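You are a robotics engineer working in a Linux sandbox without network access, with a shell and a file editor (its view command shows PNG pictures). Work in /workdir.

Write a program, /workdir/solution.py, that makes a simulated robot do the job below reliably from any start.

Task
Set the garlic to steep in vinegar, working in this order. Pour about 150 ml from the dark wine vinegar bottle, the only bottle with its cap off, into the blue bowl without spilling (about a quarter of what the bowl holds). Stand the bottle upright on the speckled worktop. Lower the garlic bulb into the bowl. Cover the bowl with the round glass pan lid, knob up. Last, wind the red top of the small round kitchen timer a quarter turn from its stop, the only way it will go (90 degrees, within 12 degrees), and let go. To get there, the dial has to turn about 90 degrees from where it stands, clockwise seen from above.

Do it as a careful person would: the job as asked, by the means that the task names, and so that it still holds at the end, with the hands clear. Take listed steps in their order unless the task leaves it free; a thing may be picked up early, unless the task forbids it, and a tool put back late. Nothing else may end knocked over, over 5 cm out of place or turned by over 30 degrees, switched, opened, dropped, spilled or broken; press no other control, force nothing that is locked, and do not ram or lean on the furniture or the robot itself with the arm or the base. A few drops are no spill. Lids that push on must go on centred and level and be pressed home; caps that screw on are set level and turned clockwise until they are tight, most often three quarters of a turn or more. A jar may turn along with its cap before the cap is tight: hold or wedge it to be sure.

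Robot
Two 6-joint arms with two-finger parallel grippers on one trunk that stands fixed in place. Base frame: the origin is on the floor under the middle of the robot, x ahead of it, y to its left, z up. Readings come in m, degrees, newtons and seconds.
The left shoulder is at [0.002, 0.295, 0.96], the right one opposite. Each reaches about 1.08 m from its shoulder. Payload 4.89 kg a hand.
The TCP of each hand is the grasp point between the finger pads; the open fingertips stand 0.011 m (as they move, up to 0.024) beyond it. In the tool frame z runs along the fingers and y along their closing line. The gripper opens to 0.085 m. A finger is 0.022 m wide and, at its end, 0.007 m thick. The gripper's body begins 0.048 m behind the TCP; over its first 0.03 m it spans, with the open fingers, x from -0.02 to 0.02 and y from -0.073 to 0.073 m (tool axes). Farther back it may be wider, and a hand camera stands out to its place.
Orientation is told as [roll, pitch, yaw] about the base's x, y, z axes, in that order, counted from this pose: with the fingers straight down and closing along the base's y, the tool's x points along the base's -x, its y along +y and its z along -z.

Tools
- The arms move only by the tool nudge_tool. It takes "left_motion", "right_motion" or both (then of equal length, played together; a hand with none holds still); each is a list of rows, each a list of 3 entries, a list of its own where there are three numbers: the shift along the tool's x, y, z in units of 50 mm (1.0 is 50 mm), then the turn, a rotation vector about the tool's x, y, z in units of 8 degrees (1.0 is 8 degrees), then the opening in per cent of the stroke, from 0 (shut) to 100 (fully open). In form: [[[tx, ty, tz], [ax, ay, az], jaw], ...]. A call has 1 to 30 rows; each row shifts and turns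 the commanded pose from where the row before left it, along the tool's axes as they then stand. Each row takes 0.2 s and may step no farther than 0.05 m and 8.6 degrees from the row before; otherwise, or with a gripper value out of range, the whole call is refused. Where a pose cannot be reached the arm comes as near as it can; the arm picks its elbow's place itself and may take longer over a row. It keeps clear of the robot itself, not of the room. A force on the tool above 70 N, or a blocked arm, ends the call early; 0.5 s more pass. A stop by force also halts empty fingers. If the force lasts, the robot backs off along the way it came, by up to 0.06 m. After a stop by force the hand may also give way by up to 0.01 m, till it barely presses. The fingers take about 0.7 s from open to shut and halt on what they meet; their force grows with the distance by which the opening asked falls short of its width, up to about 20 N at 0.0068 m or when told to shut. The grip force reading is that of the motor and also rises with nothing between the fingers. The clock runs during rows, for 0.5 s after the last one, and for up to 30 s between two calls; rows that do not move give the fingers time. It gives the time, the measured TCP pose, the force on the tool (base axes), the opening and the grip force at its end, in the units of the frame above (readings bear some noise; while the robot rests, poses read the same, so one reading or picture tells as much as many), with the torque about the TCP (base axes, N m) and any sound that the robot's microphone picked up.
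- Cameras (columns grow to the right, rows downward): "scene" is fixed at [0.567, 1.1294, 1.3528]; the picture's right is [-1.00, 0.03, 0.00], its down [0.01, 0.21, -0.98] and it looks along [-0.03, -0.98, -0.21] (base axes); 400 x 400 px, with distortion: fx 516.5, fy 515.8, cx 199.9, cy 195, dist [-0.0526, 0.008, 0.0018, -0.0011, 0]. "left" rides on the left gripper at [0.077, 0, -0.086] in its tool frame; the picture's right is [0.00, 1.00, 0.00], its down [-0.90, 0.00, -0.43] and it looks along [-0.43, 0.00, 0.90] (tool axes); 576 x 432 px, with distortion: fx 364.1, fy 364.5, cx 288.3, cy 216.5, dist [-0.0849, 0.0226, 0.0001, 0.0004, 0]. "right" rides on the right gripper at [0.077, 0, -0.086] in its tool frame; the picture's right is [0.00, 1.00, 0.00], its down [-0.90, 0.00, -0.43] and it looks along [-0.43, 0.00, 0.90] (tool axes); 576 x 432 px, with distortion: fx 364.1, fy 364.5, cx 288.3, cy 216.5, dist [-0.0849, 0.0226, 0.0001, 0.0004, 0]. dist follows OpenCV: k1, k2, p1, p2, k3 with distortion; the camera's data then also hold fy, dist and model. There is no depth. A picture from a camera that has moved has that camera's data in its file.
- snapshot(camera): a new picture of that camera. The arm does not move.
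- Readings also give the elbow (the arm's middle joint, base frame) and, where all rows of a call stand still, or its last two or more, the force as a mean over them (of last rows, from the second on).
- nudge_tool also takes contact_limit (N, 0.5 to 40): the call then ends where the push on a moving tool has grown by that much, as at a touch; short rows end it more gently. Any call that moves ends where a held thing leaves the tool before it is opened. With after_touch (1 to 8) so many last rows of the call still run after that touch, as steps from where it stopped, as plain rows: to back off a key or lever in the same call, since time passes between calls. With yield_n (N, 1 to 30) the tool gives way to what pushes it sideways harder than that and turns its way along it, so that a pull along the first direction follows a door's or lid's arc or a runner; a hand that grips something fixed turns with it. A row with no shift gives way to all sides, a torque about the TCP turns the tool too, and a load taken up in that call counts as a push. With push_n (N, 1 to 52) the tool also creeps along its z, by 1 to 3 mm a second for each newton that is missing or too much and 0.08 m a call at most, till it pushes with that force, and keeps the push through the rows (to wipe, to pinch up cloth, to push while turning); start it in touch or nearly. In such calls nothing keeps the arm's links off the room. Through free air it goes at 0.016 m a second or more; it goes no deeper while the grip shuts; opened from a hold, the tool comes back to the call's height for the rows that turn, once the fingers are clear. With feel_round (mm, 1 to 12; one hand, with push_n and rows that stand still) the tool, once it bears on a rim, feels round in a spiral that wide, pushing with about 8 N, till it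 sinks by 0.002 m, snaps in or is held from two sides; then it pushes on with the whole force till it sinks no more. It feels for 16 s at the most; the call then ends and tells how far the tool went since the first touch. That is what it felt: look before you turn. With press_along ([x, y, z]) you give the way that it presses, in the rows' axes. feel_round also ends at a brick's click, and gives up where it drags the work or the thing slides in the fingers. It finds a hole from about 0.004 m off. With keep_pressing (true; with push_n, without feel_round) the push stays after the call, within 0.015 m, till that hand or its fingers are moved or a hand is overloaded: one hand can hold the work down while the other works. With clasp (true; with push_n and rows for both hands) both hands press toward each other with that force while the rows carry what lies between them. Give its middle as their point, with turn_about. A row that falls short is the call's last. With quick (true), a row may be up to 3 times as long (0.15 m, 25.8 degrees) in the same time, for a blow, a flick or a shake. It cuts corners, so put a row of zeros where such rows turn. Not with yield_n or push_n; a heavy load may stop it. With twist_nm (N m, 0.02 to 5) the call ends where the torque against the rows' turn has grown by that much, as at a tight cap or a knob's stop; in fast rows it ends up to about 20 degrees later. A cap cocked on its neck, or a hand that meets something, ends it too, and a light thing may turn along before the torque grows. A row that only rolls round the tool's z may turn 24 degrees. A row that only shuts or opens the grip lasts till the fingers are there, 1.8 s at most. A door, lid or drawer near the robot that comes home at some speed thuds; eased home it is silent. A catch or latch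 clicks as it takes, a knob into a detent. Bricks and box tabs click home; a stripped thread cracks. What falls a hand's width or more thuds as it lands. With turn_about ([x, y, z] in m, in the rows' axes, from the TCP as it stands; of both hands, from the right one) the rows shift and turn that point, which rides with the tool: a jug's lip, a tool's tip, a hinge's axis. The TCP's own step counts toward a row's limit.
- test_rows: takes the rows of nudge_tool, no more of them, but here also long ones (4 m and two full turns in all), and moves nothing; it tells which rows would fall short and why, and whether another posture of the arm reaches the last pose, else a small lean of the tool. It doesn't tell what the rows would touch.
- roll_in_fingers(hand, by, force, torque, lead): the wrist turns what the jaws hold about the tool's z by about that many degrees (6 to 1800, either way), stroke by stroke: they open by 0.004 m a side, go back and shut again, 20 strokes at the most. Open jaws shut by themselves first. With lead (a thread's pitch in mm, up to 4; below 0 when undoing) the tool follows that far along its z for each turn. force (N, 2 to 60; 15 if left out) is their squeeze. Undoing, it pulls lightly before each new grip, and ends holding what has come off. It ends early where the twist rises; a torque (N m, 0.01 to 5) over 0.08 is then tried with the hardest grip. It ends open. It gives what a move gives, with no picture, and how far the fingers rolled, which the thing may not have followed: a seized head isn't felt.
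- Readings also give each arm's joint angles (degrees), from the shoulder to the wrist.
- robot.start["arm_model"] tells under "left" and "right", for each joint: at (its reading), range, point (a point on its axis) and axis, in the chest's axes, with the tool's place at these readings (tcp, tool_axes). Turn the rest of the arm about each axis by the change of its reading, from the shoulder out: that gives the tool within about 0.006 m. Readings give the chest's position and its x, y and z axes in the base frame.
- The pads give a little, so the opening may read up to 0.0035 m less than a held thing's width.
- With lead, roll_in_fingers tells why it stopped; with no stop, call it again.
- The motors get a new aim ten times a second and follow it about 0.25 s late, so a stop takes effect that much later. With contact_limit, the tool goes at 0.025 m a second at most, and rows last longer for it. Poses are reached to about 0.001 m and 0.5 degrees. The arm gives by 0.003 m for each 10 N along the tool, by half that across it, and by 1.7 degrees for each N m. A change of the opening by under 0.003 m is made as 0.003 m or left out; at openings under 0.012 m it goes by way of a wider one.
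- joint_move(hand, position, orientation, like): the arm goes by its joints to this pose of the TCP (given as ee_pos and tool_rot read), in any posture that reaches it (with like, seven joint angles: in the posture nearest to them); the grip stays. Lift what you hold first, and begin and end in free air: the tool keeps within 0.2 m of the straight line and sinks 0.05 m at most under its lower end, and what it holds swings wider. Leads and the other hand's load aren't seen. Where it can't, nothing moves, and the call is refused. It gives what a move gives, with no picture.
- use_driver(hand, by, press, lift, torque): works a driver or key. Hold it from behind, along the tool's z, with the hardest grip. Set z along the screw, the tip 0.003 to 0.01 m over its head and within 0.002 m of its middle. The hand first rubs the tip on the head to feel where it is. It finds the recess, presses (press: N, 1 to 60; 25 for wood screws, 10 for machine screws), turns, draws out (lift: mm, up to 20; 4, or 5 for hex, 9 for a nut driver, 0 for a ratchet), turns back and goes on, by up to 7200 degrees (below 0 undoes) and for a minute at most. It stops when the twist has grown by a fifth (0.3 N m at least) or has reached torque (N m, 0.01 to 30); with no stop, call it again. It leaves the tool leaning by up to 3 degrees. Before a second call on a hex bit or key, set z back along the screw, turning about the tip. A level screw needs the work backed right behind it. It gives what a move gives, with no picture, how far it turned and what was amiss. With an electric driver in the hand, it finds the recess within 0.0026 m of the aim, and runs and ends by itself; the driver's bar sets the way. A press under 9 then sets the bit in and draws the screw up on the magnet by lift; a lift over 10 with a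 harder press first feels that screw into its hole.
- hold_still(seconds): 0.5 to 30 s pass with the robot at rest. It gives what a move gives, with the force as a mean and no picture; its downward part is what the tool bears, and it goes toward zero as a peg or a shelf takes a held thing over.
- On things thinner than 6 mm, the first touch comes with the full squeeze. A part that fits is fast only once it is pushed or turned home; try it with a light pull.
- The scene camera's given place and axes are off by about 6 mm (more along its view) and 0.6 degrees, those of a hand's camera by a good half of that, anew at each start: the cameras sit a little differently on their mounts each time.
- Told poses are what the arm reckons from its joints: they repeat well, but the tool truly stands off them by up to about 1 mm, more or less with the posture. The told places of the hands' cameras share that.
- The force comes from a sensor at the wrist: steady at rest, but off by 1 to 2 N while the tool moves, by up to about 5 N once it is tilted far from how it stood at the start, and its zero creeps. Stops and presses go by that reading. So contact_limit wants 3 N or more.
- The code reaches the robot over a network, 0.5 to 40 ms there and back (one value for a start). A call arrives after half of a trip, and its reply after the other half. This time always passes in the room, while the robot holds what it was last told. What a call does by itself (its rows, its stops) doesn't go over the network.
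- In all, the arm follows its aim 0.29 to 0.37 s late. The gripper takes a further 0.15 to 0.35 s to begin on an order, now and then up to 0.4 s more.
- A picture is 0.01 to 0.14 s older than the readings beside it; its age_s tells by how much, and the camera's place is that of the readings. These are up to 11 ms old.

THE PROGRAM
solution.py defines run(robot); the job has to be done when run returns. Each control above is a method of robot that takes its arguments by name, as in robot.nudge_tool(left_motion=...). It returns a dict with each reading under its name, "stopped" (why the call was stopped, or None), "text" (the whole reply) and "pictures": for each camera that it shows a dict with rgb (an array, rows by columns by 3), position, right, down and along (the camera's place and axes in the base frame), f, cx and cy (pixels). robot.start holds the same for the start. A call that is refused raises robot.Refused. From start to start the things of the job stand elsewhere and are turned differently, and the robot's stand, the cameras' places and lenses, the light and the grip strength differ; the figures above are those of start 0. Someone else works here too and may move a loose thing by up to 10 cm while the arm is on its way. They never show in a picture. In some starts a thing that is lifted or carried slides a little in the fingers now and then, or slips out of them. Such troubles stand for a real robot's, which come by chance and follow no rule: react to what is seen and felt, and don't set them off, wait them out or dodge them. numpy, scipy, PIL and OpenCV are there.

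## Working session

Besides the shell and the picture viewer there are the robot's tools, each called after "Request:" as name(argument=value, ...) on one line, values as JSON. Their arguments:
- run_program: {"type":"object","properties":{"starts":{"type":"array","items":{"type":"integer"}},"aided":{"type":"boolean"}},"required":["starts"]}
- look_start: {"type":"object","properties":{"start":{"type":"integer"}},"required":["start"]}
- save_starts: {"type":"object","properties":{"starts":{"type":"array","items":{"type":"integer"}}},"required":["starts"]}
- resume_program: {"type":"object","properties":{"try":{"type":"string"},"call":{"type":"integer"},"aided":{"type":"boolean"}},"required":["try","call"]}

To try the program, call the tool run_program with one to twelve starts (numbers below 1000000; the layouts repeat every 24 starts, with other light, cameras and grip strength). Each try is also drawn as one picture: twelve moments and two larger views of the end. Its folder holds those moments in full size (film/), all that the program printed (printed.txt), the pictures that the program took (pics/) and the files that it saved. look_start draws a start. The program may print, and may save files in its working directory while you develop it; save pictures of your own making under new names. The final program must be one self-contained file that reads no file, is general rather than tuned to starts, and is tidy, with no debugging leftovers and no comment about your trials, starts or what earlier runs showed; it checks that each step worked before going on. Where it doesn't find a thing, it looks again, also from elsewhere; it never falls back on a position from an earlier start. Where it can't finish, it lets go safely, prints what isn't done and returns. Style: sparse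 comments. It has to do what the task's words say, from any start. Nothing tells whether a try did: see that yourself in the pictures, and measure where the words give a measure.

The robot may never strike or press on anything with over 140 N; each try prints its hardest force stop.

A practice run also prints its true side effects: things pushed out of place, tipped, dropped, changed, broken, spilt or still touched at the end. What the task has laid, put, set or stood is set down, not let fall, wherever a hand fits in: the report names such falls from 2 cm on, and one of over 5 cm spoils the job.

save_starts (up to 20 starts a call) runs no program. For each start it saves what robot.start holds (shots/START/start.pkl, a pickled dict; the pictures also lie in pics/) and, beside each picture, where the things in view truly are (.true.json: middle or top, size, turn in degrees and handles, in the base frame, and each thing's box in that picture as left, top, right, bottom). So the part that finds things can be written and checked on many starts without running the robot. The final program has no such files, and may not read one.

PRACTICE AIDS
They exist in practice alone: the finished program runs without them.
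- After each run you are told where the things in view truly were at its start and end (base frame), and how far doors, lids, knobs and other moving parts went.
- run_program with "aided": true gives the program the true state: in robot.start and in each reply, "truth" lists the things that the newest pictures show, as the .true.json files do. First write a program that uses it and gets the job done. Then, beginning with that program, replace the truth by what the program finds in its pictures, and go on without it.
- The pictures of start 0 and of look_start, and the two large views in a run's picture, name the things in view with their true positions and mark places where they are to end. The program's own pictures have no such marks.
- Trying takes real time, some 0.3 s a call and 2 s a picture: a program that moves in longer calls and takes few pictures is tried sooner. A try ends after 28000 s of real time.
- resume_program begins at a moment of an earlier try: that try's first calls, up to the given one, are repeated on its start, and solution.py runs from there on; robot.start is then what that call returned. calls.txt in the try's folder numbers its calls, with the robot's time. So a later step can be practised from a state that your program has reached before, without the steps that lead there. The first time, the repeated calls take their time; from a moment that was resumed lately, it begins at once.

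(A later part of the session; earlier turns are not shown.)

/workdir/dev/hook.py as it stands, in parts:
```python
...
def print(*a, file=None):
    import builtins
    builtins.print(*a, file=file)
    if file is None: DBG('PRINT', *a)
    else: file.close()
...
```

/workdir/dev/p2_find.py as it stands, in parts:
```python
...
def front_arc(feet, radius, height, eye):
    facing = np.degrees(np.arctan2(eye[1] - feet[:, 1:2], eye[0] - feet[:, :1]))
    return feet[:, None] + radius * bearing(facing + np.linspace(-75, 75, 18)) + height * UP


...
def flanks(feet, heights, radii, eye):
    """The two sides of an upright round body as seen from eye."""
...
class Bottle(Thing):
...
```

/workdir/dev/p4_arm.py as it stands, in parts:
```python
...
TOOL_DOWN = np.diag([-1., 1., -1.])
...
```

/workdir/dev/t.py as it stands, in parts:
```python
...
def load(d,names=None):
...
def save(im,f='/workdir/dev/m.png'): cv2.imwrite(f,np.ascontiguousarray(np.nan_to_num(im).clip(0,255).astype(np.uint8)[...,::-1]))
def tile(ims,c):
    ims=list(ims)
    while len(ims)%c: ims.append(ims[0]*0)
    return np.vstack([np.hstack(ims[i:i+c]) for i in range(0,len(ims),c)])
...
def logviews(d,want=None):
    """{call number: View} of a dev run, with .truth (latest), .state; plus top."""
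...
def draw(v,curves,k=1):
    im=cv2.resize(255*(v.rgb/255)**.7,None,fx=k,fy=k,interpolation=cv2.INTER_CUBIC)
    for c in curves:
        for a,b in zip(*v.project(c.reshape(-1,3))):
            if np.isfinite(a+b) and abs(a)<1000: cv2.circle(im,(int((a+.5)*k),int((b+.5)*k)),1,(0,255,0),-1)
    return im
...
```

```bash
cd /workdir; cat dev/p6_job.py
```

```text
# The job

MILLILITRES, AFTERFLOW = 150, 9
WIND_DEGREES = 92

# Tool poses as position, heading, dip and roll.
LEFT_REST = (.48, .3, 1.28), 0, 90, 180
LEFT_REST_FLIPPED = (.55, .25, 1.26), -25, 25, 0
RIGHT_REST = (.4, -.4, 1.29), 0, 90, 180
RIGHT_TOUR = [((.47, -.2, 1.27), 35, 90, 180), ((.46, -.27, 1.25), 10, 68, 150), ((.46, -.36, 1.27), 0, 90, 180),
              ((.44, -.46, 1.27), -10, 90, 180), ((.42, -.36, 1.26), -40, 90, 180)]
LEFT_TOUR = [((.6, .2, 1.26), -50, 90, 180), ((.52, 0, 1.26), 0, 90, 180), ((.66, .06, 1.27), -30, 70, 90),
             ((.72, .06, 1.27), -60, 55, 0), ((.6, .15, 1.27), -30, 70, 90)]
LEFT_TOUR_FLIPPED = [LEFT_REST_FLIPPED, ((.55, .03, 1.24), -12, 22, 0)]


def pose(position, *angles):
    return np.array(position), aim(*angles)


class Job:
    def __init__(self, robot):
        readings = dict(robot.start)
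        self.arms = self.left, self.right = Arm(robot, readings, 'left'), Arm(robot, readings, 'right')
        self.things = self.bottle, self.bowl, self.garlic, self.lid, self.timer = Bottle(), Bowl(), Garlic(), Lid(), Timer()
        self.plan = self.top = self.empty_bowl = None
        self.taken_from = {}
        self.poured = self.wound = 0.

    # Looking

    def tour(self, arm, stops, shift):
        views = []
        for position, *angles in stops:
            arm.go(*pose(np.add(position, shift), *angles))
            views.append(arm.look())
        return views

    def survey(self):
        """Find the worktop, the free space and the five things."""
        views = []
        self.left.go(*pose(*LEFT_REST))
        for shift in ((0, 0, 0), (-.04, .04, .01), (-.03, -.04, .01)):
            self.set_wrist(flipped=False)
            views += self.tour(self.right, RIGHT_TOUR, shift)
            self.right.go(*pose(*RIGHT_REST))
            upright = self.tour(self.left, LEFT_TOUR, shift)
            self.left.go(*pose(*LEFT_REST))
            self.set_wrist(flipped=True)
            views += upright + self.tour(self.left, LEFT_TOUR_FLIPPED, shift)
            self.top, mounts = calibrate(views, self.top or worktop_height(*upright[:2]))
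            for arm in self.arms:
                arm.mount = mounts[arm.side]
            everywhere = at(map_points(5).reshape(-1, 2), self.top)
            for thing in self.things:
                score, foot = thing.best_fit(views, self.places_for(thing, everywhere))
                DBG('survey', thing.name, round(score, 2), foot, truth=thing)
                if score > thing.sure:
                    thing.foot = foot
            missing = [thing.name for thing in self.things if thing.foot is None]
            if not missing:
                self.plan = Planner(Room(views, self.top, self.things), self.things, self.arms)
                DBG('room', self.top, mounts, room=self.plan.room)
                return
            self.left.go(*pose(*LEFT_REST_FLIPPED))
        raise Trouble('not found: ' + ', '.join(missing))

    def places_for(self, thing, places):
        """Those of the places that no other thing takes up."""
        for other in self.things:
            if other is not thing and other.foot is not None and abs(other.foot[2] - places[0, 2]) < .005:
                places = places[apart(places, other.foot) > min(other.radii[0], thing.radii[0])]
        return places

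    def spot(self, thing, views, reach=.12):
        """Where near its last place the views show a thing, or None."""
        feet = self.places_for(thing, patch(thing.foot, reach, .004))
        if thing.foot[2] > self.top + .005:
            feet = np.vstack([feet, self.places_for(thing, patch(at(thing.foot, self.top), reach + .05, .004))])
        score, foot = thing.best_fit(views, feet)
        home_score, home = thing.best_fit(views, patch(thing.foot, .004, .002))
        DBG('spot', thing.name, len(views), round(score, 2), foot, 'moved', (1e3 * apart(foot, thing.foot)).round(1), 'home', round(home_score, 2), truth=thing)
        if home_score > max(.6 * thing.sure, .8 * score):
            return home
        return foot if score > thing.sure else None

    def in_place(self, thing, view):
        """Where a view shows a thing, if that is about its last place; else None."""
        foot = self.spot(thing, [view])
        return foot if foot is not None and np.linalg.norm(foot - thing.foot) < .008 else None

    def search(self, arm, thing):
        """Look for a thing from several places."""
        views = []
        thing.doubt = .06
        try:
            while len(views) < 6:
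                self.travel(arm, self.plan.vantage(arm, thing, views))
                views.append(arm.look())
                foot = self.spot(thing, views[-4:], .06 + .05 * len(views)) if len(views) > 1 else None
                if foot is not None:
                    thing.foot = foot
                    return
        finally:
            thing.doubt = 0.
        raise Setback(f'the {thing.name} cannot be found')

    def confirm(self, arm, thing):
        """Bring a thing's place up to date; gives the view if it was where it was expected."""
        view = arm.look()
        foot = self.in_place(thing, view)
        if foot is None:
            return self.search(arm, thing)
        thing.foot = foot
        return view

    def close_in(self, arm, thing, choose, short):
        """Come along a chosen reach to a distance short of its end, watching that the thing stays in place."""
        settled = False
        for _ in range(5):
            reach, before = choose(), thing.foot
            self.line_up(arm, reach)
            length = np.linalg.norm(reach.way)
            for part in np.linspace(1, short / length, int((length - short) / .03) + 2):
                self.approach(arm, reach.position + part * reach.way, reach, thing)
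                if self.in_place(thing, arm.look()) is None and not settled:
                    break
            else:
                return reach
            self.back_out(arm, reach, thing)
            settled = apart(thing.foot, before) < .005
        raise Setback(f'the {thing.name} does not stay in place')

    # Moving

    def travel(self, arm, joints):
        pace = dict(stride=.024, swing=5.) if arm.held else {}
        arm.follow(*self.plan.route(arm, joints), **pace)

    def line_up(self, arm, reach):
        try:
            self.travel(arm, reach.joints[0])
        except Setback:
            self.plan.failed.append(reach)
            raise

    def approach(self, arm, position, reach, thing):
        """Feel forward along a reach towards a thing."""
        if np.linalg.norm(arm.position - position) > .002:
            touched = arm.go(position, reach.axes, stride=.006, contact_limit=4)
            if touched and np.linalg.norm(arm.position - position) > .004:
                self.plan.failed.append(reach)
                self.back_out(arm, reach, thing)
                raise Setback(f'the hand met something on its way to the {thing.name}')

    def back_out(self, arm, reach, thing):
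        arm.go(reach.position + reach.way, stride=.015)
        self.search(arm, thing)

    def rest(self, arm):
        flipped = arm.joints[4] < 0
        position, axes = pose(*(RIGHT_REST if arm is self.right else LEFT_REST_FLIPPED if flipped else LEFT_REST))
        if np.linalg.norm(arm.position - position) > .01:
            self.travel(arm, arm.solve(position[None], axes[None], FLIPPED_WRIST if flipped else UPRIGHT_WRIST)[0][0])

    def set_wrist(self, flipped):
        """The left wrist is flipped to grip from the side and upright to grip from above."""
        if (self.left.joints[4] < 0) != flipped:
            if self.plan:
                self.rest(self.left)
            self.left.change_posture(*pose(*(LEFT_REST_FLIPPED if flipped else LEFT_REST)),
                                     FLIPPED_WRIST if flipped else UPRIGHT_WRIST)

    def grasp(self, arm, thing, choose, opening, widths, short):
        """Close the fingers on a thing; gives the reach by which they came."""
        arm.jaw = opening
        reach = self.close_in(arm, thing, choose, short)
        DBG('grasp', thing.name, 'gap', round(reach.gap, 4), 'q', reach.joints[-1].round(0), truth=thing)
        self.approach(arm, reach.position, reach, thing)
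        arm.grip(0.)
        DBG('  opening', arm.reading('opening'), 'F', arm.reading('contact_force'), 'off', 1e3 * (arm.position - reach.position))
        if not widths[0] < arm.reading('opening') < widths[1]:
            arm.grip(opening)
            self.back_out(arm, reach, thing)
            raise Setback(f'the fingers missed the {thing.name}')
        return reach

    def pick_up(self, thing, choose, opening, widths, short):
        arm = self.left
        reach = self.grasp(arm, thing, choose, opening, widths, short)
        arm.held = Held(thing, arm.axes.T @ (thing.foot - arm.position), arm.axes.T, arm.reading('opening'))
        self.taken_from[thing] = thing.foot
        arm.go(arm.position + .012 * UP, stride=.006)
        DBG('inhand', arm.look() and 0)
        DBG('  lifted', arm.reading('opening'), 'F', arm.reading('contact_force'), 'M', arm.reading('moment'), truth=thing)
        return reach

    def settle(self, thing):
        """Expect a thing that has left the hand on what lies under it."""
        on_bowl = {self.garlic: self.bowl.inner_heights[0], self.lid: self.bowl.heights[-1]}.get(thing, 0)
        thing.foot = at(thing.foot, self.top + on_bowl * (apart(thing.foot, self.bowl.foot) < .07))

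    def set_down(self, reach, opening, early):
        """Lower the held thing till it bears, let go and draw back."""
        arm, thing = self.left, self.left.held.thing
        if np.linalg.norm(reach.way) > .05:
            self.approach(arm, reach.position + .03 * UP, reach, self.bowl)
        touched = arm.go(reach.position - .014 * UP, reach.axes, stride=.003, contact_limit=4)
        above = arm.position[2] - reach.position[2]
        DBG('set down', thing.name, touched, 'above', round(above, 4), 'F', arm.reading('contact_force'))
        if not touched or above > early:
            self.plan.failed.append(reach)
            arm.go(reach.position + reach.way, stride=.015)
            raise Setback(f'the {thing.name} did not come to rest where it should')
        arm.held = None
        self.settle(thing)
        arm.grip(opening)
        arm.go(arm.position - .11 * arm.axes[:, 2], stride=.015)

    # The steps

    def holds(self, thing):
        return self.left.held is not None and self.left.held.thing is thing

    def take_bottle(self):
        if not self.holds(self.bottle):
            self.pick_up(self.bottle, lambda: self.plan.bottle_grips(self.left, self.bottle), STROKE, (.07, .082), .058)

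    def watch_bowl(self):
        """Bring the right camera over the bowl; gives its view."""
        for _ in range(4):
            self.travel(self.right, self.plan.watch(self.right, self.bowl))
            view = self.confirm(self.right, self.bowl)
            if view:
                return view
        raise Setback('the bowl does not stay in place')

    def pour(self):
        arm = self.left
        if self.poured > .85 * MILLILITRES:
            return
        self.watch_bowl()
        self.take_bottle()
        for _ in range(4):
            place = self.bowl.foot
            poses, joints = self.plan.pour(arm, self.bowl)
            self.travel(arm, joints)
            view = self.watch_bowl()
            if apart(self.bowl.foot, place) < .008:
                break
        else:
            raise Setback('the bowl does not stay in place')
        if self.poured == 0:
            self.empty_bowl = view, self.bowl.foot
        DBG('weigh', arm.call('hold_still', seconds=1), arm.call('hold_still', seconds=4), arm.reading('contact_force'))
        DBG('inhand', arm.look() and 0)
        tilt = 60.
        self.bottle.dark_to = .13
        try:
            arm.follow(*poses(np.linspace(0, tilt, 21)[1:]), stride=.015, swing=3.5)
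            self.dose(poses, tilt)
        finally:
            if arm.held:
                tilt = np.degrees(np.arccos((arm.axes @ arm.held.axes)[2, 2]))
                arm.rows(*poses(np.maximum(tilt - np.array([2, 5, 8, 11, 13, 14, 14, 14]), 0)))
                arm.follow(*poses(np.linspace(max(tilt - 14, 0), 0, 21)[1:]), stride=.015, swing=3.5)
        self.poured = self.bowl.contents(self.right.look(), *self.empty_bowl)
        DBG('weigh', arm.call('hold_still', seconds=1), arm.call('hold_still', seconds=4), arm.reading('contact_force'))
        DBG('inhand', arm.look() and 0)
        DBG('poured', self.poured, 'F', arm.reading('contact_force'))
        if self.poured < .85 * MILLILITRES:
            raise Setback('too little was poured')

    def dose(self, poses, tilt):
        """Tip the bottle by the level seen in the bowl till enough is in it."""
        arm, time = self.left, self.left.readings['time']
        while tilt < 105:
            view = self.right.look()
            score, foot = self.bowl.best_fit([view], patch(self.bowl.foot, .012, .004))
            if score < .6 * self.bowl.sure or apart(foot, self.bowl.foot) > .008:
                raise Setback('the bowl has left its place')
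            level = self.bowl.contents(view, *self.empty_bowl)
            flow = max(level - self.poured, 0) / max(arm.readings['time'] - time, .5)
            self.poured, time = level, arm.readings['time']
            DBG('  tilt', round(tilt, 1), 'ml', round(level, 1), 'flow', round(flow, 1), 't', time, 'rim', round(score, 2))
            if level + flow + AFTERFLOW > MILLILITRES:
                return
            DBG('inhand', np.random.rand() < .15 and arm.look() and 0)
            wanted = np.clip((MILLILITRES - level) / 5, 5, 12)
            tilt += 1.5 if level < 2 else np.clip(.08 * (wanted - flow), -1, .8)
            if arm.rows(*poses([tilt])):
                raise Setback('the hand met something while pouring')
        raise Trouble('the bottle has run dry')

    def stand_bottle(self):
        arm, bottle = self.left, self.bottle
        self.rest(self.right)
        if self.holds(bottle):
            reach = self.plan.bottle_stand(arm, bottle, self.bowl, self.garlic, self.lid, self.taken_from[bottle])
            self.travel(arm, reach.joints[0])
            DBG('inhand', arm.look() and 0)
            self.set_down(reach, STROKE, .03)
        self.confirm(arm, bottle)

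    def add_garlic(self):
        arm, garlic, bowl = self.left, self.garlic, self.bowl
        self.set_wrist(flipped=False)
        if not self.holds(garlic) and apart(garlic.foot, bowl.foot) > .05:
            reach = self.pick_up(garlic, lambda: best_reach(*self.plan.garlic_grips(arm, garlic)), GARLIC_OPENING, (.036, .063), .05)
            arm.go(reach.position + .7 * reach.way + .006 * UP, stride=.015)
        if self.holds(garlic):
            reach = self.close_in(arm, bowl, lambda: best_reach(*self.plan.garlic_drops(arm, garlic, bowl)), .07)
            self.set_down(reach, arm.held.width + .014, .022)
        self.confirm(arm, garlic)
        if apart(garlic.foot, bowl.foot) > .05:
            raise Setback('the garlic is not in the bowl')

    def cover_bowl(self):
        arm, lid, bowl = self.left, self.lid, self.bowl

        def grips():
            dip = self.plan.lid_dip(arm, lid, bowl)
            return best_reach(*self.plan.lid_reaches(arm, lid, lid.foot, dip, 0, [bowl]))

        def covers():
            return best_reach(*self.plan.carries(arm, bowl.foot + bowl.heights[-1] * UP, UPRIGHT_WRIST, [bowl, self.garlic], .004))

        if not self.holds(lid):
            self.pick_up(lid, grips, LID_OPENING, (.03, .047), .03)
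            arm.go(arm.position + .02 * UP, stride=.01)
        self.set_down(self.close_in(arm, bowl, covers, .02), LID_OPENING, .02)
        self.confirm(arm, lid)
        self.confirm(arm, bowl)
        if np.linalg.norm(lid.foot - bowl.foot - bowl.heights[-1] * UP) > .01:
            raise Setback('the lid does not sit on the bowl')

    def wind_timer(self):
        """Wind the dial, in two strokes where there is no room for one."""
        self.rest(self.left)
        for _ in range(5):
            angle = WIND_DEGREES - self.wound
            if abs(angle) < 6:
                return
            cramped = angle > 50 and self.plan.timer_grips(self.right, self.timer, angle)[0].gaps.max() < .008
            self.turn_dial(angle / 2 if cramped else angle)
        raise Setback('the dial does not follow the hand')

    def turn_dial(self, angle):
        arm, timer = self.right, self.timer
        reach = self.grasp(arm, timer, lambda: best_reach(*self.plan.timer_grips(arm, timer, angle)), TIMER_OPENING, (.055, .067), .025)
        gripped, start = arm.look(), arm.axes
        steps = np.r_[np.zeros(7), np.linspace(0, -angle, int(abs(angle) / 5) + 2), -angle]
        axes = turn(np.outer(np.radians(steps), UP)) @ start
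        pads = arm.position + PAD_DEPTH * start[:, 2]
        stopped = arm.rows(pads - PAD_DEPTH * axes[..., 2], axes, push_n=9, press_along=(-start[2]).tolist())
        turned = -np.degrees(start @ turn_between(start, arm.axes))[2]
        slip = timer.slip(gripped, arm.look())
        DBG('wound', stopped, turned, slip, 'F', arm.reading('contact_force'), 'M', arm.reading('moment'), truth=timer)
        self.wound += turned - slip
        arm.grip(TIMER_OPENING)
        arm.go(reach.position + reach.way, stride=.015)

    def clear_hands(self):
        for arm in self.arms:
            self.rest(arm)

    def recover(self):
        """After a setback, an empty hand opens and rises."""
        arm = self.left
        if not arm.held and arm.jaw == 0:
            thing = min(self.taken_from, key=lambda each: np.linalg.norm(each.foot - arm.position))
            self.settle(thing)
            arm.grip(STROKE if thing is self.bottle else GARLIC_OPENING)
            arm.go(arm.position - .08 * arm.axes[:, 2], stride=.015)
            self.search(arm, thing)

    def attempt(self, step):
        for tries_left in range(5, -1, -1):
            try:
                self.recover()
                return step()
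            except Setback as setback:
                print(f'{step.__name__}: {setback}')
                if not tries_left:
                    raise

    def let_go(self):
        """Put back what is held and raise the hands."""
        arm = self.left
        if arm.held:
            like = FLIPPED_WRIST if arm.joints[4] < 0 else UPRIGHT_WRIST
            reach = best_reach(*self.plan.carries(arm, self.taken_from[arm.held.thing], like))
            self.travel(arm, reach.joints[0])
            self.set_down(reach, min(arm.held.width + .02, STROKE), .04)
        if self.plan:
            self.clear_hands()


def run(robot):
    job = Job(robot)
    steps = [('find the things', job.survey), ('pour the vinegar', job.pour), ('stand the bottle', job.stand_bottle),
             ('lower the garlic into the bowl', job.add_garlic), ('cover the bowl', job.cover_bowl),
             ('wind the timer', job.wind_timer), ('clear the hands', job.clear_hands)]
    for index, (_, step) in enumerate(steps):
        try:
            job.attempt(step)
        except (Trouble, robot.Refused) as trouble:
            print(f'Stopped: {trouble}. Not done: ' + ', '.join(name for name, _ in steps[index:]))
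            try:
                job.let_go()
            except (Trouble, robot.Refused) as trouble:
                print(f'Could not clear the hands: {trouble}')
            return
    print(f'Done: about {job.poured:.0f} ml poured, timer wound by {job.wound:.0f} degrees')
```

```bash
cd /workdir/dev; cat hook.py build.py t.py s.sh c18.py c21.py; ./s.sh 011 2>&1 | cut -c1-260 | head -150
```

```text
# ---- dev only ----
import pickle, time as _time
np.set_printoptions(precision=4, suppress=True, linewidth=170)
_T = {}
_NM = {'bottle': 'wine vinegar bottle', 'bowl': 'cereal bowl', 'lid': 'saucepan lid', 'garlic': 'garlic bulb', 'timer': 'dial'}
_LOG = []
def DBG(*a, truth=None, room=None):
    if truth is not None and _NM[truth.name] in _T:
        t = _T[_NM[truth.name]]; a += ('TRUE', t['centre'], t.get('tilt'), t.get('now', ''))
    if room is not None:
        H = (room.distance < 0).sum(2) * room.LAYER
        im = cv2.applyColorMap((H / .39 * 255).astype(np.uint8), cv2.COLORMAP_TURBO); im[H == 0] = 40; im[(H == 0) & room.bare[::3, ::3]] = 110
        cv2.imwrite('room.png', im)
    print(f'[{len(_LOG)}]', *a, file=open('dbg.txt', 'a'))
class _Proxy:
    def __init__(s, r): s.r = r; s.start = r.start; s.Refused = r.Refused
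    def __getattr__(s, n):
        def f(**k):
            o = getattr(s.r, n)(**k)
            _LOG.append((n, k, o))
            for t in o.get('truth') or []: _T[t['name']] = t
            if o.get('stopped') and not k.get('contact_limit'): print('   STOPPED', o['stopped'])
            for l in o.get('text', '').split('\n'):
                if 'microphone' in l or 'sound' in l or 'heard' in l: print('   SOUND', l[:200])
            return o
        return f
_run = run
def print(*a, file=None):
    import builtins
    builtins.print(*a, file=file)
    if file is None: DBG('PRINT', *a)
    else: file.close()
def run(robot):
    global GRIP_DIP, GRIP_HEIGHT
    GRIP_DIP, GRIP_HEIGHT = [(20, .096), (4, .096), (12, .108), (29, .108), (8, .104), (26, .1)][int(abs(robot.start['left_ee_pos'][0]) * 1e4) % 6]; DBG('grip', GRIP_DIP, GRIP_HEIGHT)
    try: _run(_Proxy(robot))
    finally:
        pickle.dump((robot.start, _LOG), open('log.pk', 'wb')); print('cpu', round(_time.process_time()), 'calls', len(_LOG), 'rss', __import__('resource').getrusage(0).ru_maxrss // 1024)
import glob,sys,re
s=''.join(open(f).read() for f in sorted(glob.glob('/workdir/dev/p[0-9]_*.py')))
if 'final' in sys.argv: s=''.join(l for l in s.splitlines(True) if not l.strip().startswith('DBG('))
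else: s+=open('/workdir/dev/hook.py').read()
compile(s,'s','exec'); open('/workdir/solution.py','w').write(s); print(len(s.splitlines()),'lines')
import pickle,glob,os,sys,time
ns={'DBG':print}
def lib():
    for f in sorted(glob.glob('/workdir/dev/p[0-9]_*.py')): exec(compile(open(f).read(),f,'exec'),ns)
    return ns
globals().update(lib())
np.set_printoptions(precision=4,suppress=True,linewidth=160)
SUR=['La','Lb','Lt','Lc','Ld','Ra','Rb','Rc']
def load(d,names=None):
    V={};T={}
    for f in sorted(glob.glob(d+'/*.pkl'),key=os.path.getmtime):
        n=os.path.basename(f)[:-4]
        if n=='cal' or (names and n not in names): continue
        p=pickle.load(open(f,'rb')); s=p['state']
        h=min(('left','right'),key=lambda h:np.linalg.norm(np.array(s[h+'_ee_pos'])-p['position']))
        V[n]=View(p,h,s[h+'_opening'],np.zeros(6)); V[n].state=s
        V[n].truth={t['name']:t for t in p['truth'] or []}
        for k,t in V[n].truth.items(): T.setdefault(k,t)
    return V,T
def loadcal(d,fresh=False):
    V,T=load(d)
    if fresh or not os.path.exists(d+'/cal.pkl'):
        top=worktop_height(V['La'],V['Lb']); print('top0',top)
        top,m=calibrate([V[n] for n in SUR if n in V],top)
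        bare=bare_cells([V[n] for n in SUR if n in V],top)
        pickle.dump((top,m,bare,{n:(V[n].position,V[n].axes) for n in SUR if n in V}),open(d+'/cal.pkl','wb'))
    top,m,bare,own=pickle.load(open(d+'/cal.pkl','rb'))
    for v in V.values(): v.mount(m[v.hand])
    for n,(p,a) in own.items(): V[n].position,V[n].axes=p,a
    return V,T,top,m,bare
def save(im,f='/workdir/dev/m.png'): cv2.imwrite(f,np.ascontiguousarray(np.nan_to_num(im).clip(0,255).astype(np.uint8)[...,::-1]))
def tile(ims,c):
    ims=list(ims)
    while len(ims)%c: ims.append(ims[0]*0)
    return np.vstack([np.hstack(ims[i:i+c]) for i in range(0,len(ims),c)])
RUNS=sorted(glob.glob('/workdir/runs/007_*'))
import re
NMS={'bottle':'wine vinegar bottle','bowl':'cereal bowl','lid':'saucepan lid','garlic':'garlic bulb','timer':'dial'}
def logviews(d,want=None):
    """{call number: View} of a dev run, with .truth (latest), .state; plus top."""
    txt=open(d+('/dbg.txt' if os.path.exists(d+'/dbg.txt') else '/printed.txt')).read(); l=[x for x in txt.split('\n') if '] room ' in x][0]
    top=float(l.split()[2]); m=eval(l[l.index('{'):],{'array':np.array})
    start,log=pickle.load(open(d+'/log.pk','rb')); st=dict(start); T={}; V={}
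    for i,(n,k,o) in enumerate(log,1):
        for t in o.get('truth') or []: T[t['name']]=t
        if n=='snapshot':
            if want is None or i in want:
                h=k['camera']; V[i]=v=View(o['pictures'][h],h,st[h+'_opening'],m[h]); v.truth=dict(T); v.state=dict(st)
        else: st.update(o)
    return V,top
def spots(d,name):
    return [(int(x[1:x.index(']')]),np.array(re.findall(r'-?\d+\.\d*',x.split('[')[2].split(']')[0]),float)) for x in open(d+('/dbg.txt' if os.path.exists(d+'/dbg.txt') else '/printed.txt')) if f'] spot {name} ' in x]
def draw(v,curves,k=1):
    im=cv2.resize(255*(v.rgb/255)**.7,None,fx=k,fy=k,interpolation=cv2.INTER_CUBIC)
    for c in curves:
        for a,b in zip(*v.project(c.reshape(-1,3))):
            if np.isfinite(a+b) and abs(a)<1000: cv2.circle(im,(int((a+.5)*k),int((b+.5)*k)),1,(0,255,0),-1)
    return im
class Fake:
    class Refused(Exception): pass
    def __init__(s,d):
        s.start,s.log=pickle.load(open(f'/workdir/runs/{d}/log.pk','rb')); s.i=0
    def __getattr__(s,n):
        def f(**k):
            m,_,o=s.log[s.i]; s.i+=1; assert m==n,(s.i,m,n); return o
        return f
def job_at(d,call=None):
    """Job after the survey of a logged run (cached); with call, readings and true places as of that call."""
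    r=Fake(d); j=Job(r); c=f'/workdir/runs/{d}/survey.pk'; dbg=ns['DBG']; ns['DBG']=lambda *a,**k:0
    if os.path.exists(c):
        j.top,feet,m,rd,r.i=pickle.load(open(c,'rb')); room=Room.__new__(Room); room.__dict__=rd
        for t_,f in zip(j.things,feet): t_.foot=f
        for a,x in zip(j.arms,m): a.mount=x
        j.plan=Planner(room,j.things,j.arms)
    else:
        j.survey(); pickle.dump((j.top,[x.foot for x in j.things],[a.mount for a in j.arms],j.plan.room.__dict__,r.i),open(c,'wb'))
    ns['DBG']=dbg; T={}
    for n,k,o in r.log[:call or r.i]:
        if n!='snapshot': j.left.readings.update(o)
        for t_ in o.get('truth') or []: T[t_['name']]=t_
    if call:
        for x in j.things:
            c=np.array(T[NMS[x.name]]['centre']); x.foot=c-UP*{'bottle':.126,'bowl':.034,'garlic':.028,'lid':.029,'timer':.048}[x.name]
    j.truth=T
    return j
ns['DBG']=lambda *a,truth=None,room=None:print(*a)
#!/bin/bash
# summary of dev runs: s.sh 010
for d in /workdir/runs/$1_*; do echo "== $(basename $d) $(grep -E 'weigh' $d/dbg.txt | tr -d '[]' | awk '{z[NR]=$NF} END{printf "dW %.1f", z[2]-z[1]}') $(grep -E '\] poured' $d/dbg.txt | awk '{printf "ml %.0f",$3}') survey $(grep survey $d/dbg.txt | awk '{printf "%s ",$4}') gaps $(grep -E 'grasp' $d/dbg.txt | awk '{printf "%s ",$5}') pour $(grep 'pour plan' $d/dbg.txt | awk '{printf "%s ",$8}') minroute $(grep route $d/dbg.txt | awk '{print $6}' | sort -g | head -1) above $(grep 'set down' $d/dbg.txt | awk '{printf "%s ",$7}') searches $(grep -cE 'spot [a-z]+ 2 ' $d/dbg.txt)"; grep PRINT $d/dbg.txt | grep -vE "Done|cpu" | cut -c1-140; done
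from t import *
for d in sys.argv[1:]:
    d='/workdir/runs/'+d
    if not os.path.exists(d+'/log.pk'): continue
    start,log=pickle.load(open(d+'/log.pk','rb')); T={}; st=dict(start); print(d)
    for i,(n,k,o) in enumerate(log,1):
        prev=dict(st)
        if n!='snapshot': st.update(o)
        for t in o.get('truth') or []:
            if 'centre' not in t: continue
            c=np.array(t['centre'])
            if t['name'] in T and np.linalg.norm(c-T[t['name']])>.004 and min(np.linalg.norm(c-st[h+'_ee_pos'])-0 for h in('left','right'))>-1:
                held=st['left_opening']<.08 and st['left_finger_force']>10 and np.linalg.norm(c-st['left_ee_pos'])<.07
                if not held: print(i,n,t['name'],T[t['name']],c,'L',prev['left_ee_pos'],st['left_ee_pos'],prev['time'],st['time'])
            T[t['name']]=c
from t import *
d='010_start2'; j=job_at(d,187); a=j.right
print(a.position,a.reading('tool_rot'),a.joints,a.reading('elbow'),a.reading('contact_force')); print(a.forward(a.joints[None])[2][0])
print('gap',j.plan.gaps(a,a.joints[None],a.shape()))
for d in sys.argv[1:]:
    s,l=pickle.load(open(f'/workdir/runs/{d}/log.pk','rb')); last=None; print(d)
    for i,(n,k,o) in enumerate(l,1):
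        if n=='snapshot': continue
        for t in o['truth']:
            if t['name']=='wine vinegar bottle' and .07<o['left_opening']<.081 and o['left_finger_force']>5:
                R=Rotation.from_euler('xyz',o['left_tool_rot'],degrees=True).as_matrix()@TOOL_DOWN
                c=R.T@(np.array(t['centre'])-o['left_ee_pos'])*1e3
                if last is None or np.linalg.norm(c-last)>1.8: print(' ',i,o['time'],c.round(1),'tilt',t['tilt'],'ff',o['left_finger_force'],o['left_opening'],'z',o['left_ee_pos'][2],'rot',o['left_tool_rot']); last=c
== 011_start0 dW 2.7 ml 154 survey 0.69 0.78 0.6 0.85 0.84  gaps 0.0152 0.023 0.0592 0.046  pour 0.015  minroute 0.0042 above -0.0003 0.0004 0.0071  searches 1
== 011_start14 dW 1.3 ml 153 survey 0.75 0.86 0.58 0.85 0.89  gaps 0.0234 0.0234 0.0592 0.0544  pour 0.0224  minroute 0.0021 above 0.0 0.0004 -0.0001  searches 0
== 011_start17 dW 1.4 ml 151 survey 0.73 0.73 0.5 0.85 0.84  gaps 0.0206 0.0304 0.0592 0.0268  pour 0.0148  minroute 0.0032 above 0.0073 0.0003 0.0043  searches 0
== 011_start19 dW 2.1 ml 159 survey 0.68 0.81 0.45 0.8 0.87  gaps 0.0215 0.023 0.0592 0.0209  pour 0.0129  minroute 0.0021 above 0.0076 0.001 0.0114  searches 0
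== 011_start2 dW 2.0 ml 157 survey 0.7 0.77 0.58 0.89 0.85  gaps 0.0201 0.0179 0.0592 0.0197 0.0197  pour 0.0172  minroute 0.0032 above 0.0002 0.0007 0.0002  searches 0
== 011_start20 dW 1.5 ml 148 survey 0.67 0.71 0.37 0.68 0.86  gaps 0.019 0.0304 0.0592 0.0427  pour 0.0227  minroute 0.0035 above -0.0002 0.0002 0.0  searches 1
== 011_start4 dW 1.4 ml 144 survey 0.7 0.78 0.6 0.9 0.9  gaps 0.012 0.019 0.0592 0.0267  pour 0.0152  minroute 0.002 above 0.0001 -0.0002 0.0004  searches 0
== 011_start7 dW 1.3 ml 154 survey 0.74 0.75 0.53 0.81 0.9  gaps 0.0204 0.0304 0.0592 0.0367  pour 0.0172  minroute 0.0036 above 0.0003 0.0011 0.0003  searches 0
```

```bash
cd /workdir/dev; grep -h "grip " ../runs/011_*/dbg.txt | grep -v grasp; python3 c21.py 011_start0 011_start2 011_start4 011_start7 011_start14 011_start17 011_start19 011_start20 | tail -n +4 | cut -c1-200; python3 c18.py 011_start0 011_start2 011_start4 011_start7 011_start14 011_start17 011_start19 011_start20 | cut -c1-220
```

```text
[0] grip 12 0.108
[0] grip 20 0.096
[0] grip 26 0.1
[0] grip 20 0.096
[0] grip 26 0.1
[0] grip 20 0.096
[0] grip 4 0.096
[0] grip 26 0.1
 [-0.038  -0.3343  1.3646]
 [ 0.2701 -0.5759  1.3462]
 [ 0.3485 -0.4761  1.3462]
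 [ 0.4402 -0.511   1.2443]]
gap [-0.0119]
011_start0
  39 90.6 [18.2  1.3  0.1] tilt 0 ff 19.7 0.0764 z 1.0532 rot [-0.3, 77.9, 154.6]
  48 108.9 [19.7  0.  -0.7] tilt 60 ff 19.9 0.0764 z 1.0792 rot [-83.1, 29.6, 79.1]
  116 147.7 [18.2  1.  -0.4] tilt 0 ff 19.3 0.0764 z 1.1221 rot [0.7, 77.6, 155.5]
011_start2
  39 91.8 [ 24.1   0.1 -10.3] tilt 0 ff 29.9 0.0776 z 1.0448 rot [0.1, 64.0, 165.0]
011_start4
  39 91.7 [30.9  0.3 -0.3] tilt 0 ff 42.7 0.0759 z 1.0402 rot [-1.0, 85.9, 149.1]
011_start7
  39 91.5 [ 25.3   2.3 -10.4] tilt 0 ff 35.6 0.0777 z 1.0437 rot [-0.3, 64.1, 164.7]
  48 110.6 [ 26.1  -0.7 -10.9] tilt 60 ff 35.7 0.0777 z 1.0964 rot [-75.9, 26.4, 79.2]
  122 150.2 [ 25.6   1.8 -10.3] tilt 0 ff 35.0 0.0777 z 1.1315 rot [-0.5, 64.1, 139.3]
011_start14
  39 92.4 [28.4 -0.  -8.5] tilt 0 ff 41.2 0.0768 z 1.0414 rot [-0.2, 70.1, 154.6]
011_start17
  39 91.7 [25.1 -0.  -9.5] tilt 0 ff 19.4 0.0776 z 1.0443 rot [-0.4, 63.9, 164.6]
  48 110.0 [18.  -0.9 -7.3] tilt 60 ff 19.0 0.0772 z 1.0856 rot [-75.6, 26.5, 84.6]
011_start19
  39 90.5 [29.  -0.4 -8.5] tilt 0 ff 22.9 0.0775 z 1.0409 rot [-0.9, 69.8, 159.3]
  126 162.2 [22.1 -0.2 -7.1] tilt 0 ff 21.9 0.0775 z 1.0798 rot [0.1, 70.0, 160.1]
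011_start20
  39 92.5 [29.2 -0.2 -8. ] tilt 0 ff 29.0 0.0775 z 1.0408 rot [-0.3, 70.0, 159.3]
/workdir/runs/011_start0
133 nudge_tool garlic bulb [0.69  0.128 0.973] [0.629 0.073 0.973] L [0.6579, 0.1351, 1.0913] [0.6645, 0.1323, 1.0689] 180.8 183.0
/workdir/runs/011_start2
/workdir/runs/011_start4
/workdir/runs/011_start7
/workdir/runs/011_start14
/workdir/runs/011_start17
/workdir/runs/011_start19
/workdir/runs/011_start20
```

```bash
cd /workdir/dev; cat > c24.py <<'E'
from t import *
ims=[]
for d in sys.argv[1:]:
    V,top=logviews('/workdir/runs/'+d)
    ks=[k for k,v in V.items() if v.hand=='left' and .07<v.state['left_opening']<.081 and v.state['left_finger_force']>5]
    print(d,ks,[V[k].state['left_tool_rot'] for k in ks])
    for k in [ks[0],ks[1],ks[len(ks)//2],ks[-1]]:
        ims.append(cv2.resize(draw(V[k],[]),None,fx=.8,fy=.8))
save(tile(ims,4))
E
python3 c24.py 011_start0 011_start4 011_start17 011_start19 | cut -c1-200
```

```text
011_start0 [41, 47, 52, 93, 98, 120, 123] [[-0.1, 77.8, 154.8], [-0.4, 77.8, 154.5], [-83.8, 27.5, 78.7], [-88.3, 8.5, 77.2], [-88.0, 7.8, 77.7], [0.6, 77.6, 155.4], [1.0, 77.9, 165.7]]
011_start4 [41, 47, 64, 73, 84, 101, 117, 120] [[-0.6, 85.8, 149.6], [-0.5, 85.7, 144.2], [-88.6, 19.4, 59.3], [-88.8, 13.4, 59.3], [-89.4, 10.8, 59.1], [-89.5, 8.2, 59.1], [-5.6, 85.8, 139.3], [-3.9,
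011_start17 [41, 47, 62, 105, 108, 122, 125] [[-0.3, 63.8, 164.6], [-0.7, 64.1, 144.2], [-80.7, 18.5, 82.2], [-86.3, 6.6, 81.5], [-86.6, 6.8, 81.0], [-0.3, 64.1, 144.7], [-0.7, 63.9, 164.0]]
011_start19 [41, 47, 50, 65, 90, 105, 114, 124, 127] [[-0.9, 69.7, 159.3], [-0.6, 69.9, 144.1], [-78.4, 27.8, 78.0], [-82.9, 17.7, 76.5], [-86.7, 8.7, 75.7], [-87.0, 6.6, 75.6], [-87.3, 7.1, 75.6], [-
```

View /workdir/dev/m.png

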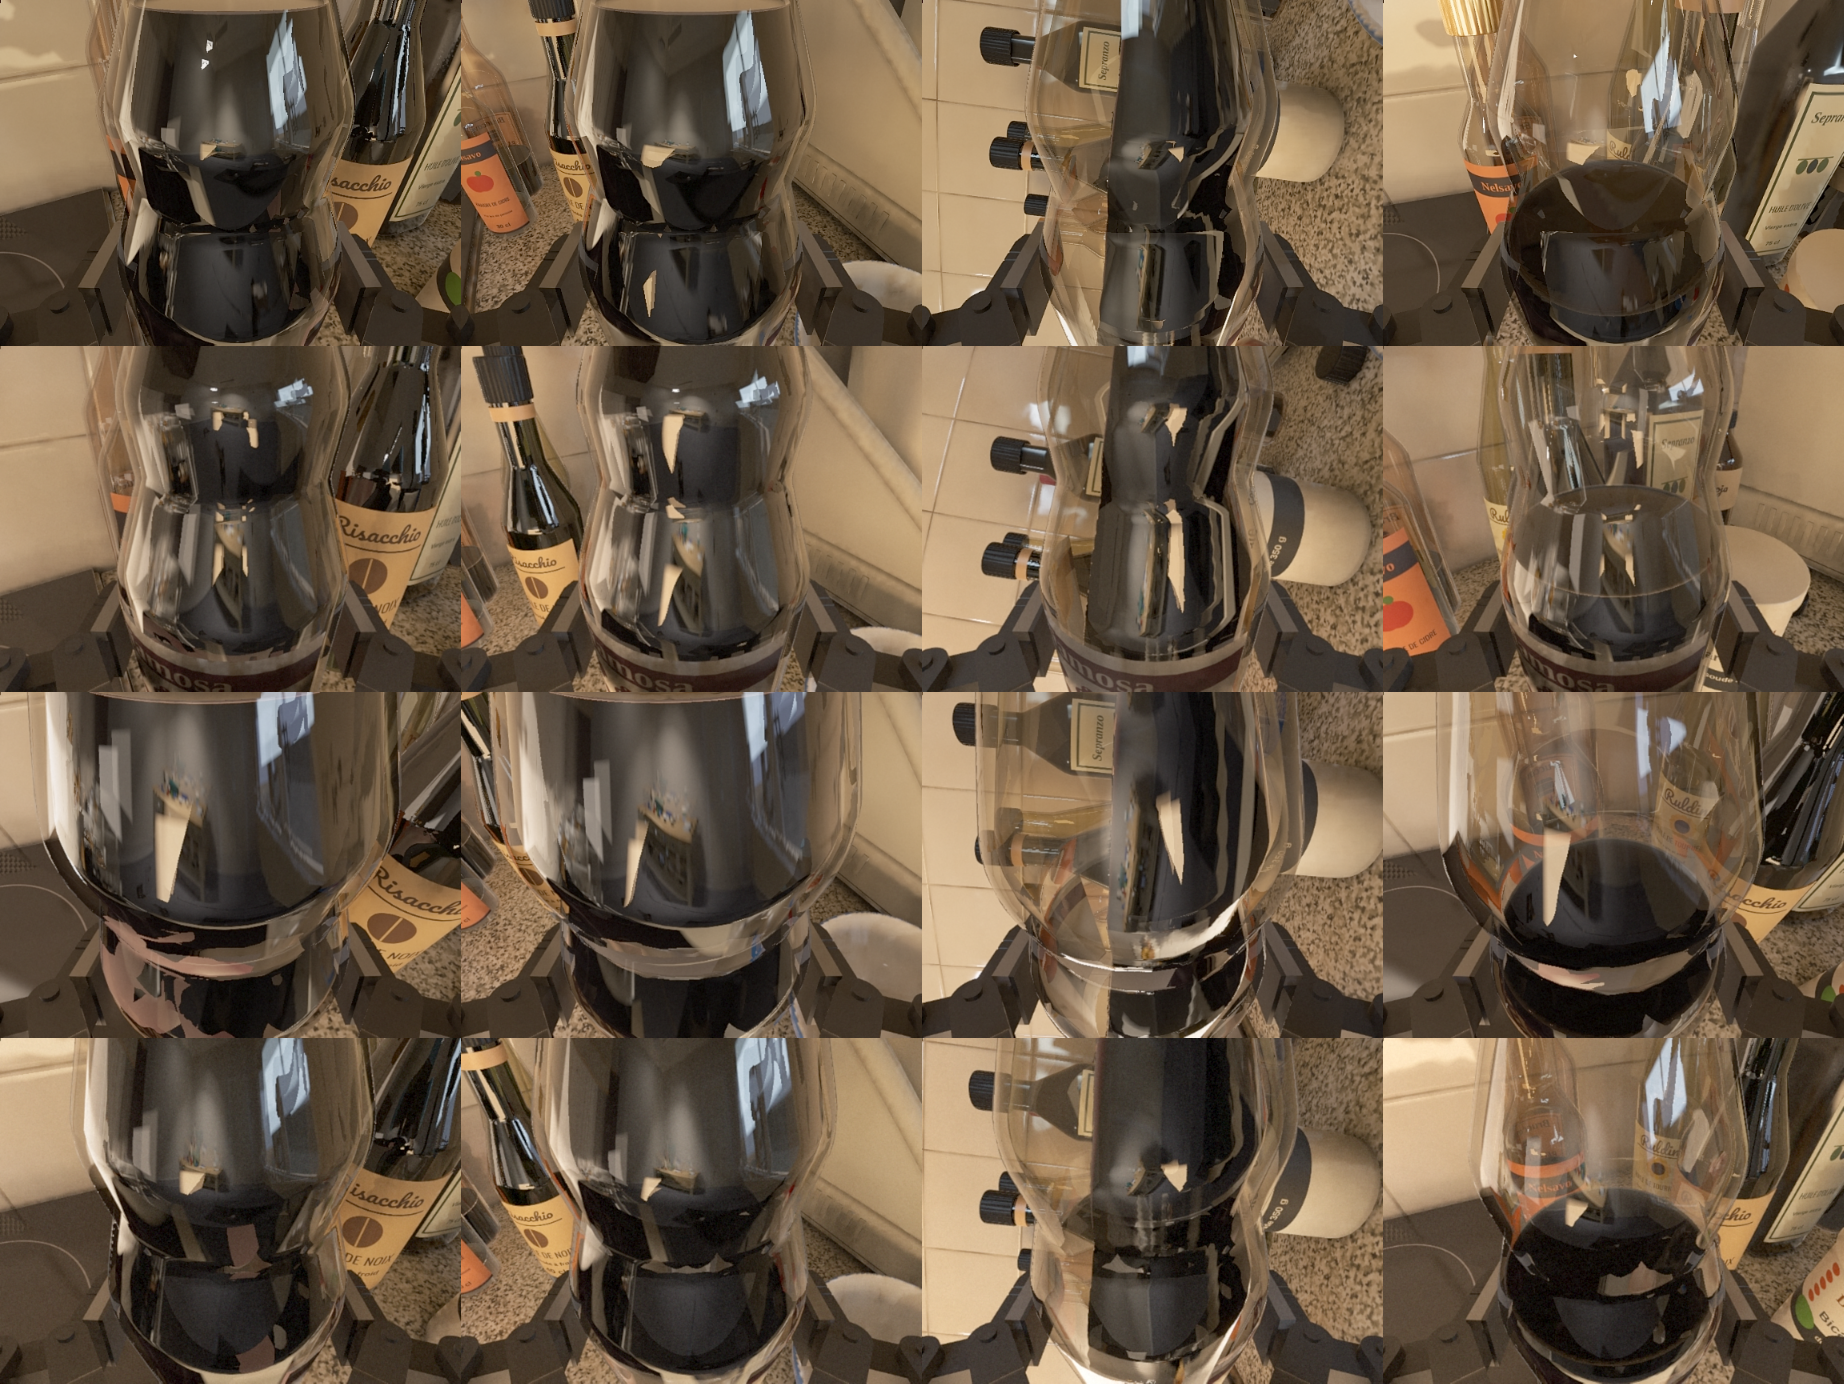

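```bash
cd /workdir/dev; cat > c25.py <<'E'
from t import *
# collect in-hand views with true bottle pose
D=[]
for d in sorted(glob.glob('/workdir/runs/011_*')):
    V,top=logviews(d)
    ks=[k for k,v in V.items() if v.hand=='left' and .07<v.state['left_opening']<.081 and v.state['left_finger_force']>5]
    start,log=pickle.load(open(d+'/log.pk','rb'))
    g=[o for n,k,o in log if n!='snapshot' and .07<o['left_opening']<.081 and o['left_finger_force']>5][0]
    R=lambda o:Rotation.from_euler('xyz',o['left_tool_rot'],degrees=True).as_matrix()@TOOL_DOWN
    hax=R(g).T
    for k in ks:
        v=V[k]; A=R(v.state)@hax
        c=np.array(v.truth['wine vinegar bottle']['centre']); 
        foot=c-.126*A[:,2]
        D.append((d[-7:],k,v,foot,A,R(v.state),np.array(v.state['left_ee_pos'])))
        print(d[-7:],k,(A.T@(foot-v.state['left_ee_pos'])*1e3).round(1),v.truth['wine vinegar bottle']['tilt'],np.degrees(np.arccos(A[2,2])).round(1))
pickle.dump([(a,k,{**v.__dict__},f,A,R_,p) for a,k,v,f,A,R_,p in D],open('inhand.pk','wb'))
ims=[]
H=np.arange(.09,.23,.003); Rr=np.interp(H,Bottle.heights,Bottle.radii)
for a,k,v,foot,A,_,_ in D[::len(D)//6][:6]:
    eye=A.T@(v.position-foot)
    cs=flanks(np.zeros((1,3)),H,Rr,eye)+[front_arc(np.zeros((1,3)),np.interp(h,Bottle.heights,Bottle.radii),h,eye) for h in (.113,.15,.17)]
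    ims.append(draw(v,[foot+c@A.T for c in cs],1.1))
save(tile(ims,3))
E
python3 c25.py
```

```text
_start0 41 [   3.3   -2.8 -107.7] 0 0.1
_start0 47 [   3.    -2.2 -107.9] 0 0.1
_start0 52 [   3.9   -1.3 -106.8] 62 61.8
_start0 93 [   3.5   -0.8 -107.2] 81 81.3
_start0 98 [   3.7   -1.2 -107.9] 82 81.9
_start0 120 [   2.7   -2.4 -108.1] 0 0.4
_start0 123 [   3.1   -2.6 -108.1] 0 0.3
start14 41 [  1.8  -0.6 -96.1] 0 0.0
start14 47 [  1.1  -0.9 -95.8] 0 0.1
start14 64 [  1.4  -1.7 -95.7] 71 70.5
start14 107 [  1.9  -1.1 -96.3] 82 82.4
start14 117 [  1.5  -1.2 -95.8] 0 0.1
start14 120 [  2.   -1.  -96.5] 0 0.1
start17 41 [  2.7  -0.5 -98.5] 0 0.1
start17 47 [  1.9  -0.3 -98.4] 0 0.2
start17 62 [   1.3    0.5 -106.2] 69 69.2
start17 105 [   1.6    0.2 -106.9] 82 82.3
start17 108 [   1.4   -0.1 -106.7] 82 82.2
start17 122 [   1.5    0.3 -106. ] 0 0.2
start17 125 [   1.6   -0.7 -106. ] 0 0.1
start19 41 [  2.   -1.  -95.5] 0 0.1
start19 47 [  1.7  -0.5 -95.6] 0 0.1
start19 50 [  2.1  -0.5 -95.2] 60 59.7
start19 65 [  2.2  -0.1 -96.1] 71 70.7
start19 90 [  1.7  -1.  -95.6] 80 80.4
start19 105 [  2.2  -0.4 -95.1] 82 82.5
start19 114 [  1.8  -0.5 -95.3] 82 82.1
start19 124 [  1.8  -1.3 -95.9] 0 0.1
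start19 127 [   0.9   -0.3 -102.8] 0 0.4
_start2 41 [  1.1  -1.3 -99.3] 0 0.1
_start2 47 [   1.8   -0.6 -100. ] 0 0.4
_start2 54 [  0.7  -0.3 -99.6] 63 63.0
_start2 67 [  2.2   0.1 -99. ] 72 72.0
_start2 72 [  1.3  -0.4 -99.1] 75 74.8
_start2 83 [  1.2   0.4 -99.1] 79 79.1
_start2 86 [  1.8   0.1 -99.5] 79 79.1
_start2 107 [  0.9   0.6 -99.9] 82 82.1
_start2 112 [  1.3  -0.7 -99.6] 82 81.7
_start2 119 [  1.2  -0.1 -99.4] 83 82.8
_start2 127 [  1.6  -0.9 -99.9] 0 0.3
_start2 130 [  0.6  -0.2 -99.9] 0 0.3
start20 41 [  3.   -0.1 -94.9] 0 0.1
start20 47 [  3.   -0.1 -95.8] 0 0.4
start20 56 [  2.9  -0.8 -96. ] 65 64.6
start20 59 [  2.8  -0.6 -95.7] 66 65.9
start20 72 [  2.2  -1.1 -95.6] 75 74.8
start20 75 [  2.4  -0.9 -96.2] 76 76.5
start20 78 [  2.4  -1.1 -95.9] 78 77.9
start20 95 [  3.   -0.5 -95.9] 81 80.6
start20 106 [  2.3  -0.9 -95.9] 81 81.5
start20 122 [  3.2  -0.6 -95.1] 0 0.1
start20 125 [  2.3  -0.5 -94.9] 0 0.4
_start4 41 [  1.6  -1.6 -95.2] 0 0.1
_start4 47 [  2.1  -0.9 -94.4] 0 0.2
_start4 64 [  1.7  -0.5 -94.5] 70 70.5
_start4 73 [  1.4  -1.  -94.9] 76 76.5
_start4 84 [  2.2  -0.5 -94.7] 79 79.1
_start4 101 [  2.1  -0.6 -94.4] 82 81.7
_start4 117 [  1.5  -1.3 -95.4] 0 0.3
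_start4 120 [  1.5  -0.6 -95.4] 0 0.2
_start7 41 [  1.4  -2.8 -98.2] 0 0.1
_start7 47 [  1.4  -2.6 -98.3] 0 0.4
_start7 70 [  2.3   0.1 -97.8] 75 74.8
_start7 81 [  2.2   1.1 -98.3] 78 78.2
_start7 84 [  2.3   1.1 -98.2] 78 78.3
_start7 99 [  2.1   1.2 -98.4] 81 81.1
_start7 110 [  2.    1.1 -98.3] 82 81.5
_start7 126 [  1.3  -2.3 -98.4] 0 0.1
_start7 129 [  1.2  -2.3 -98.5] 0 0.1
```

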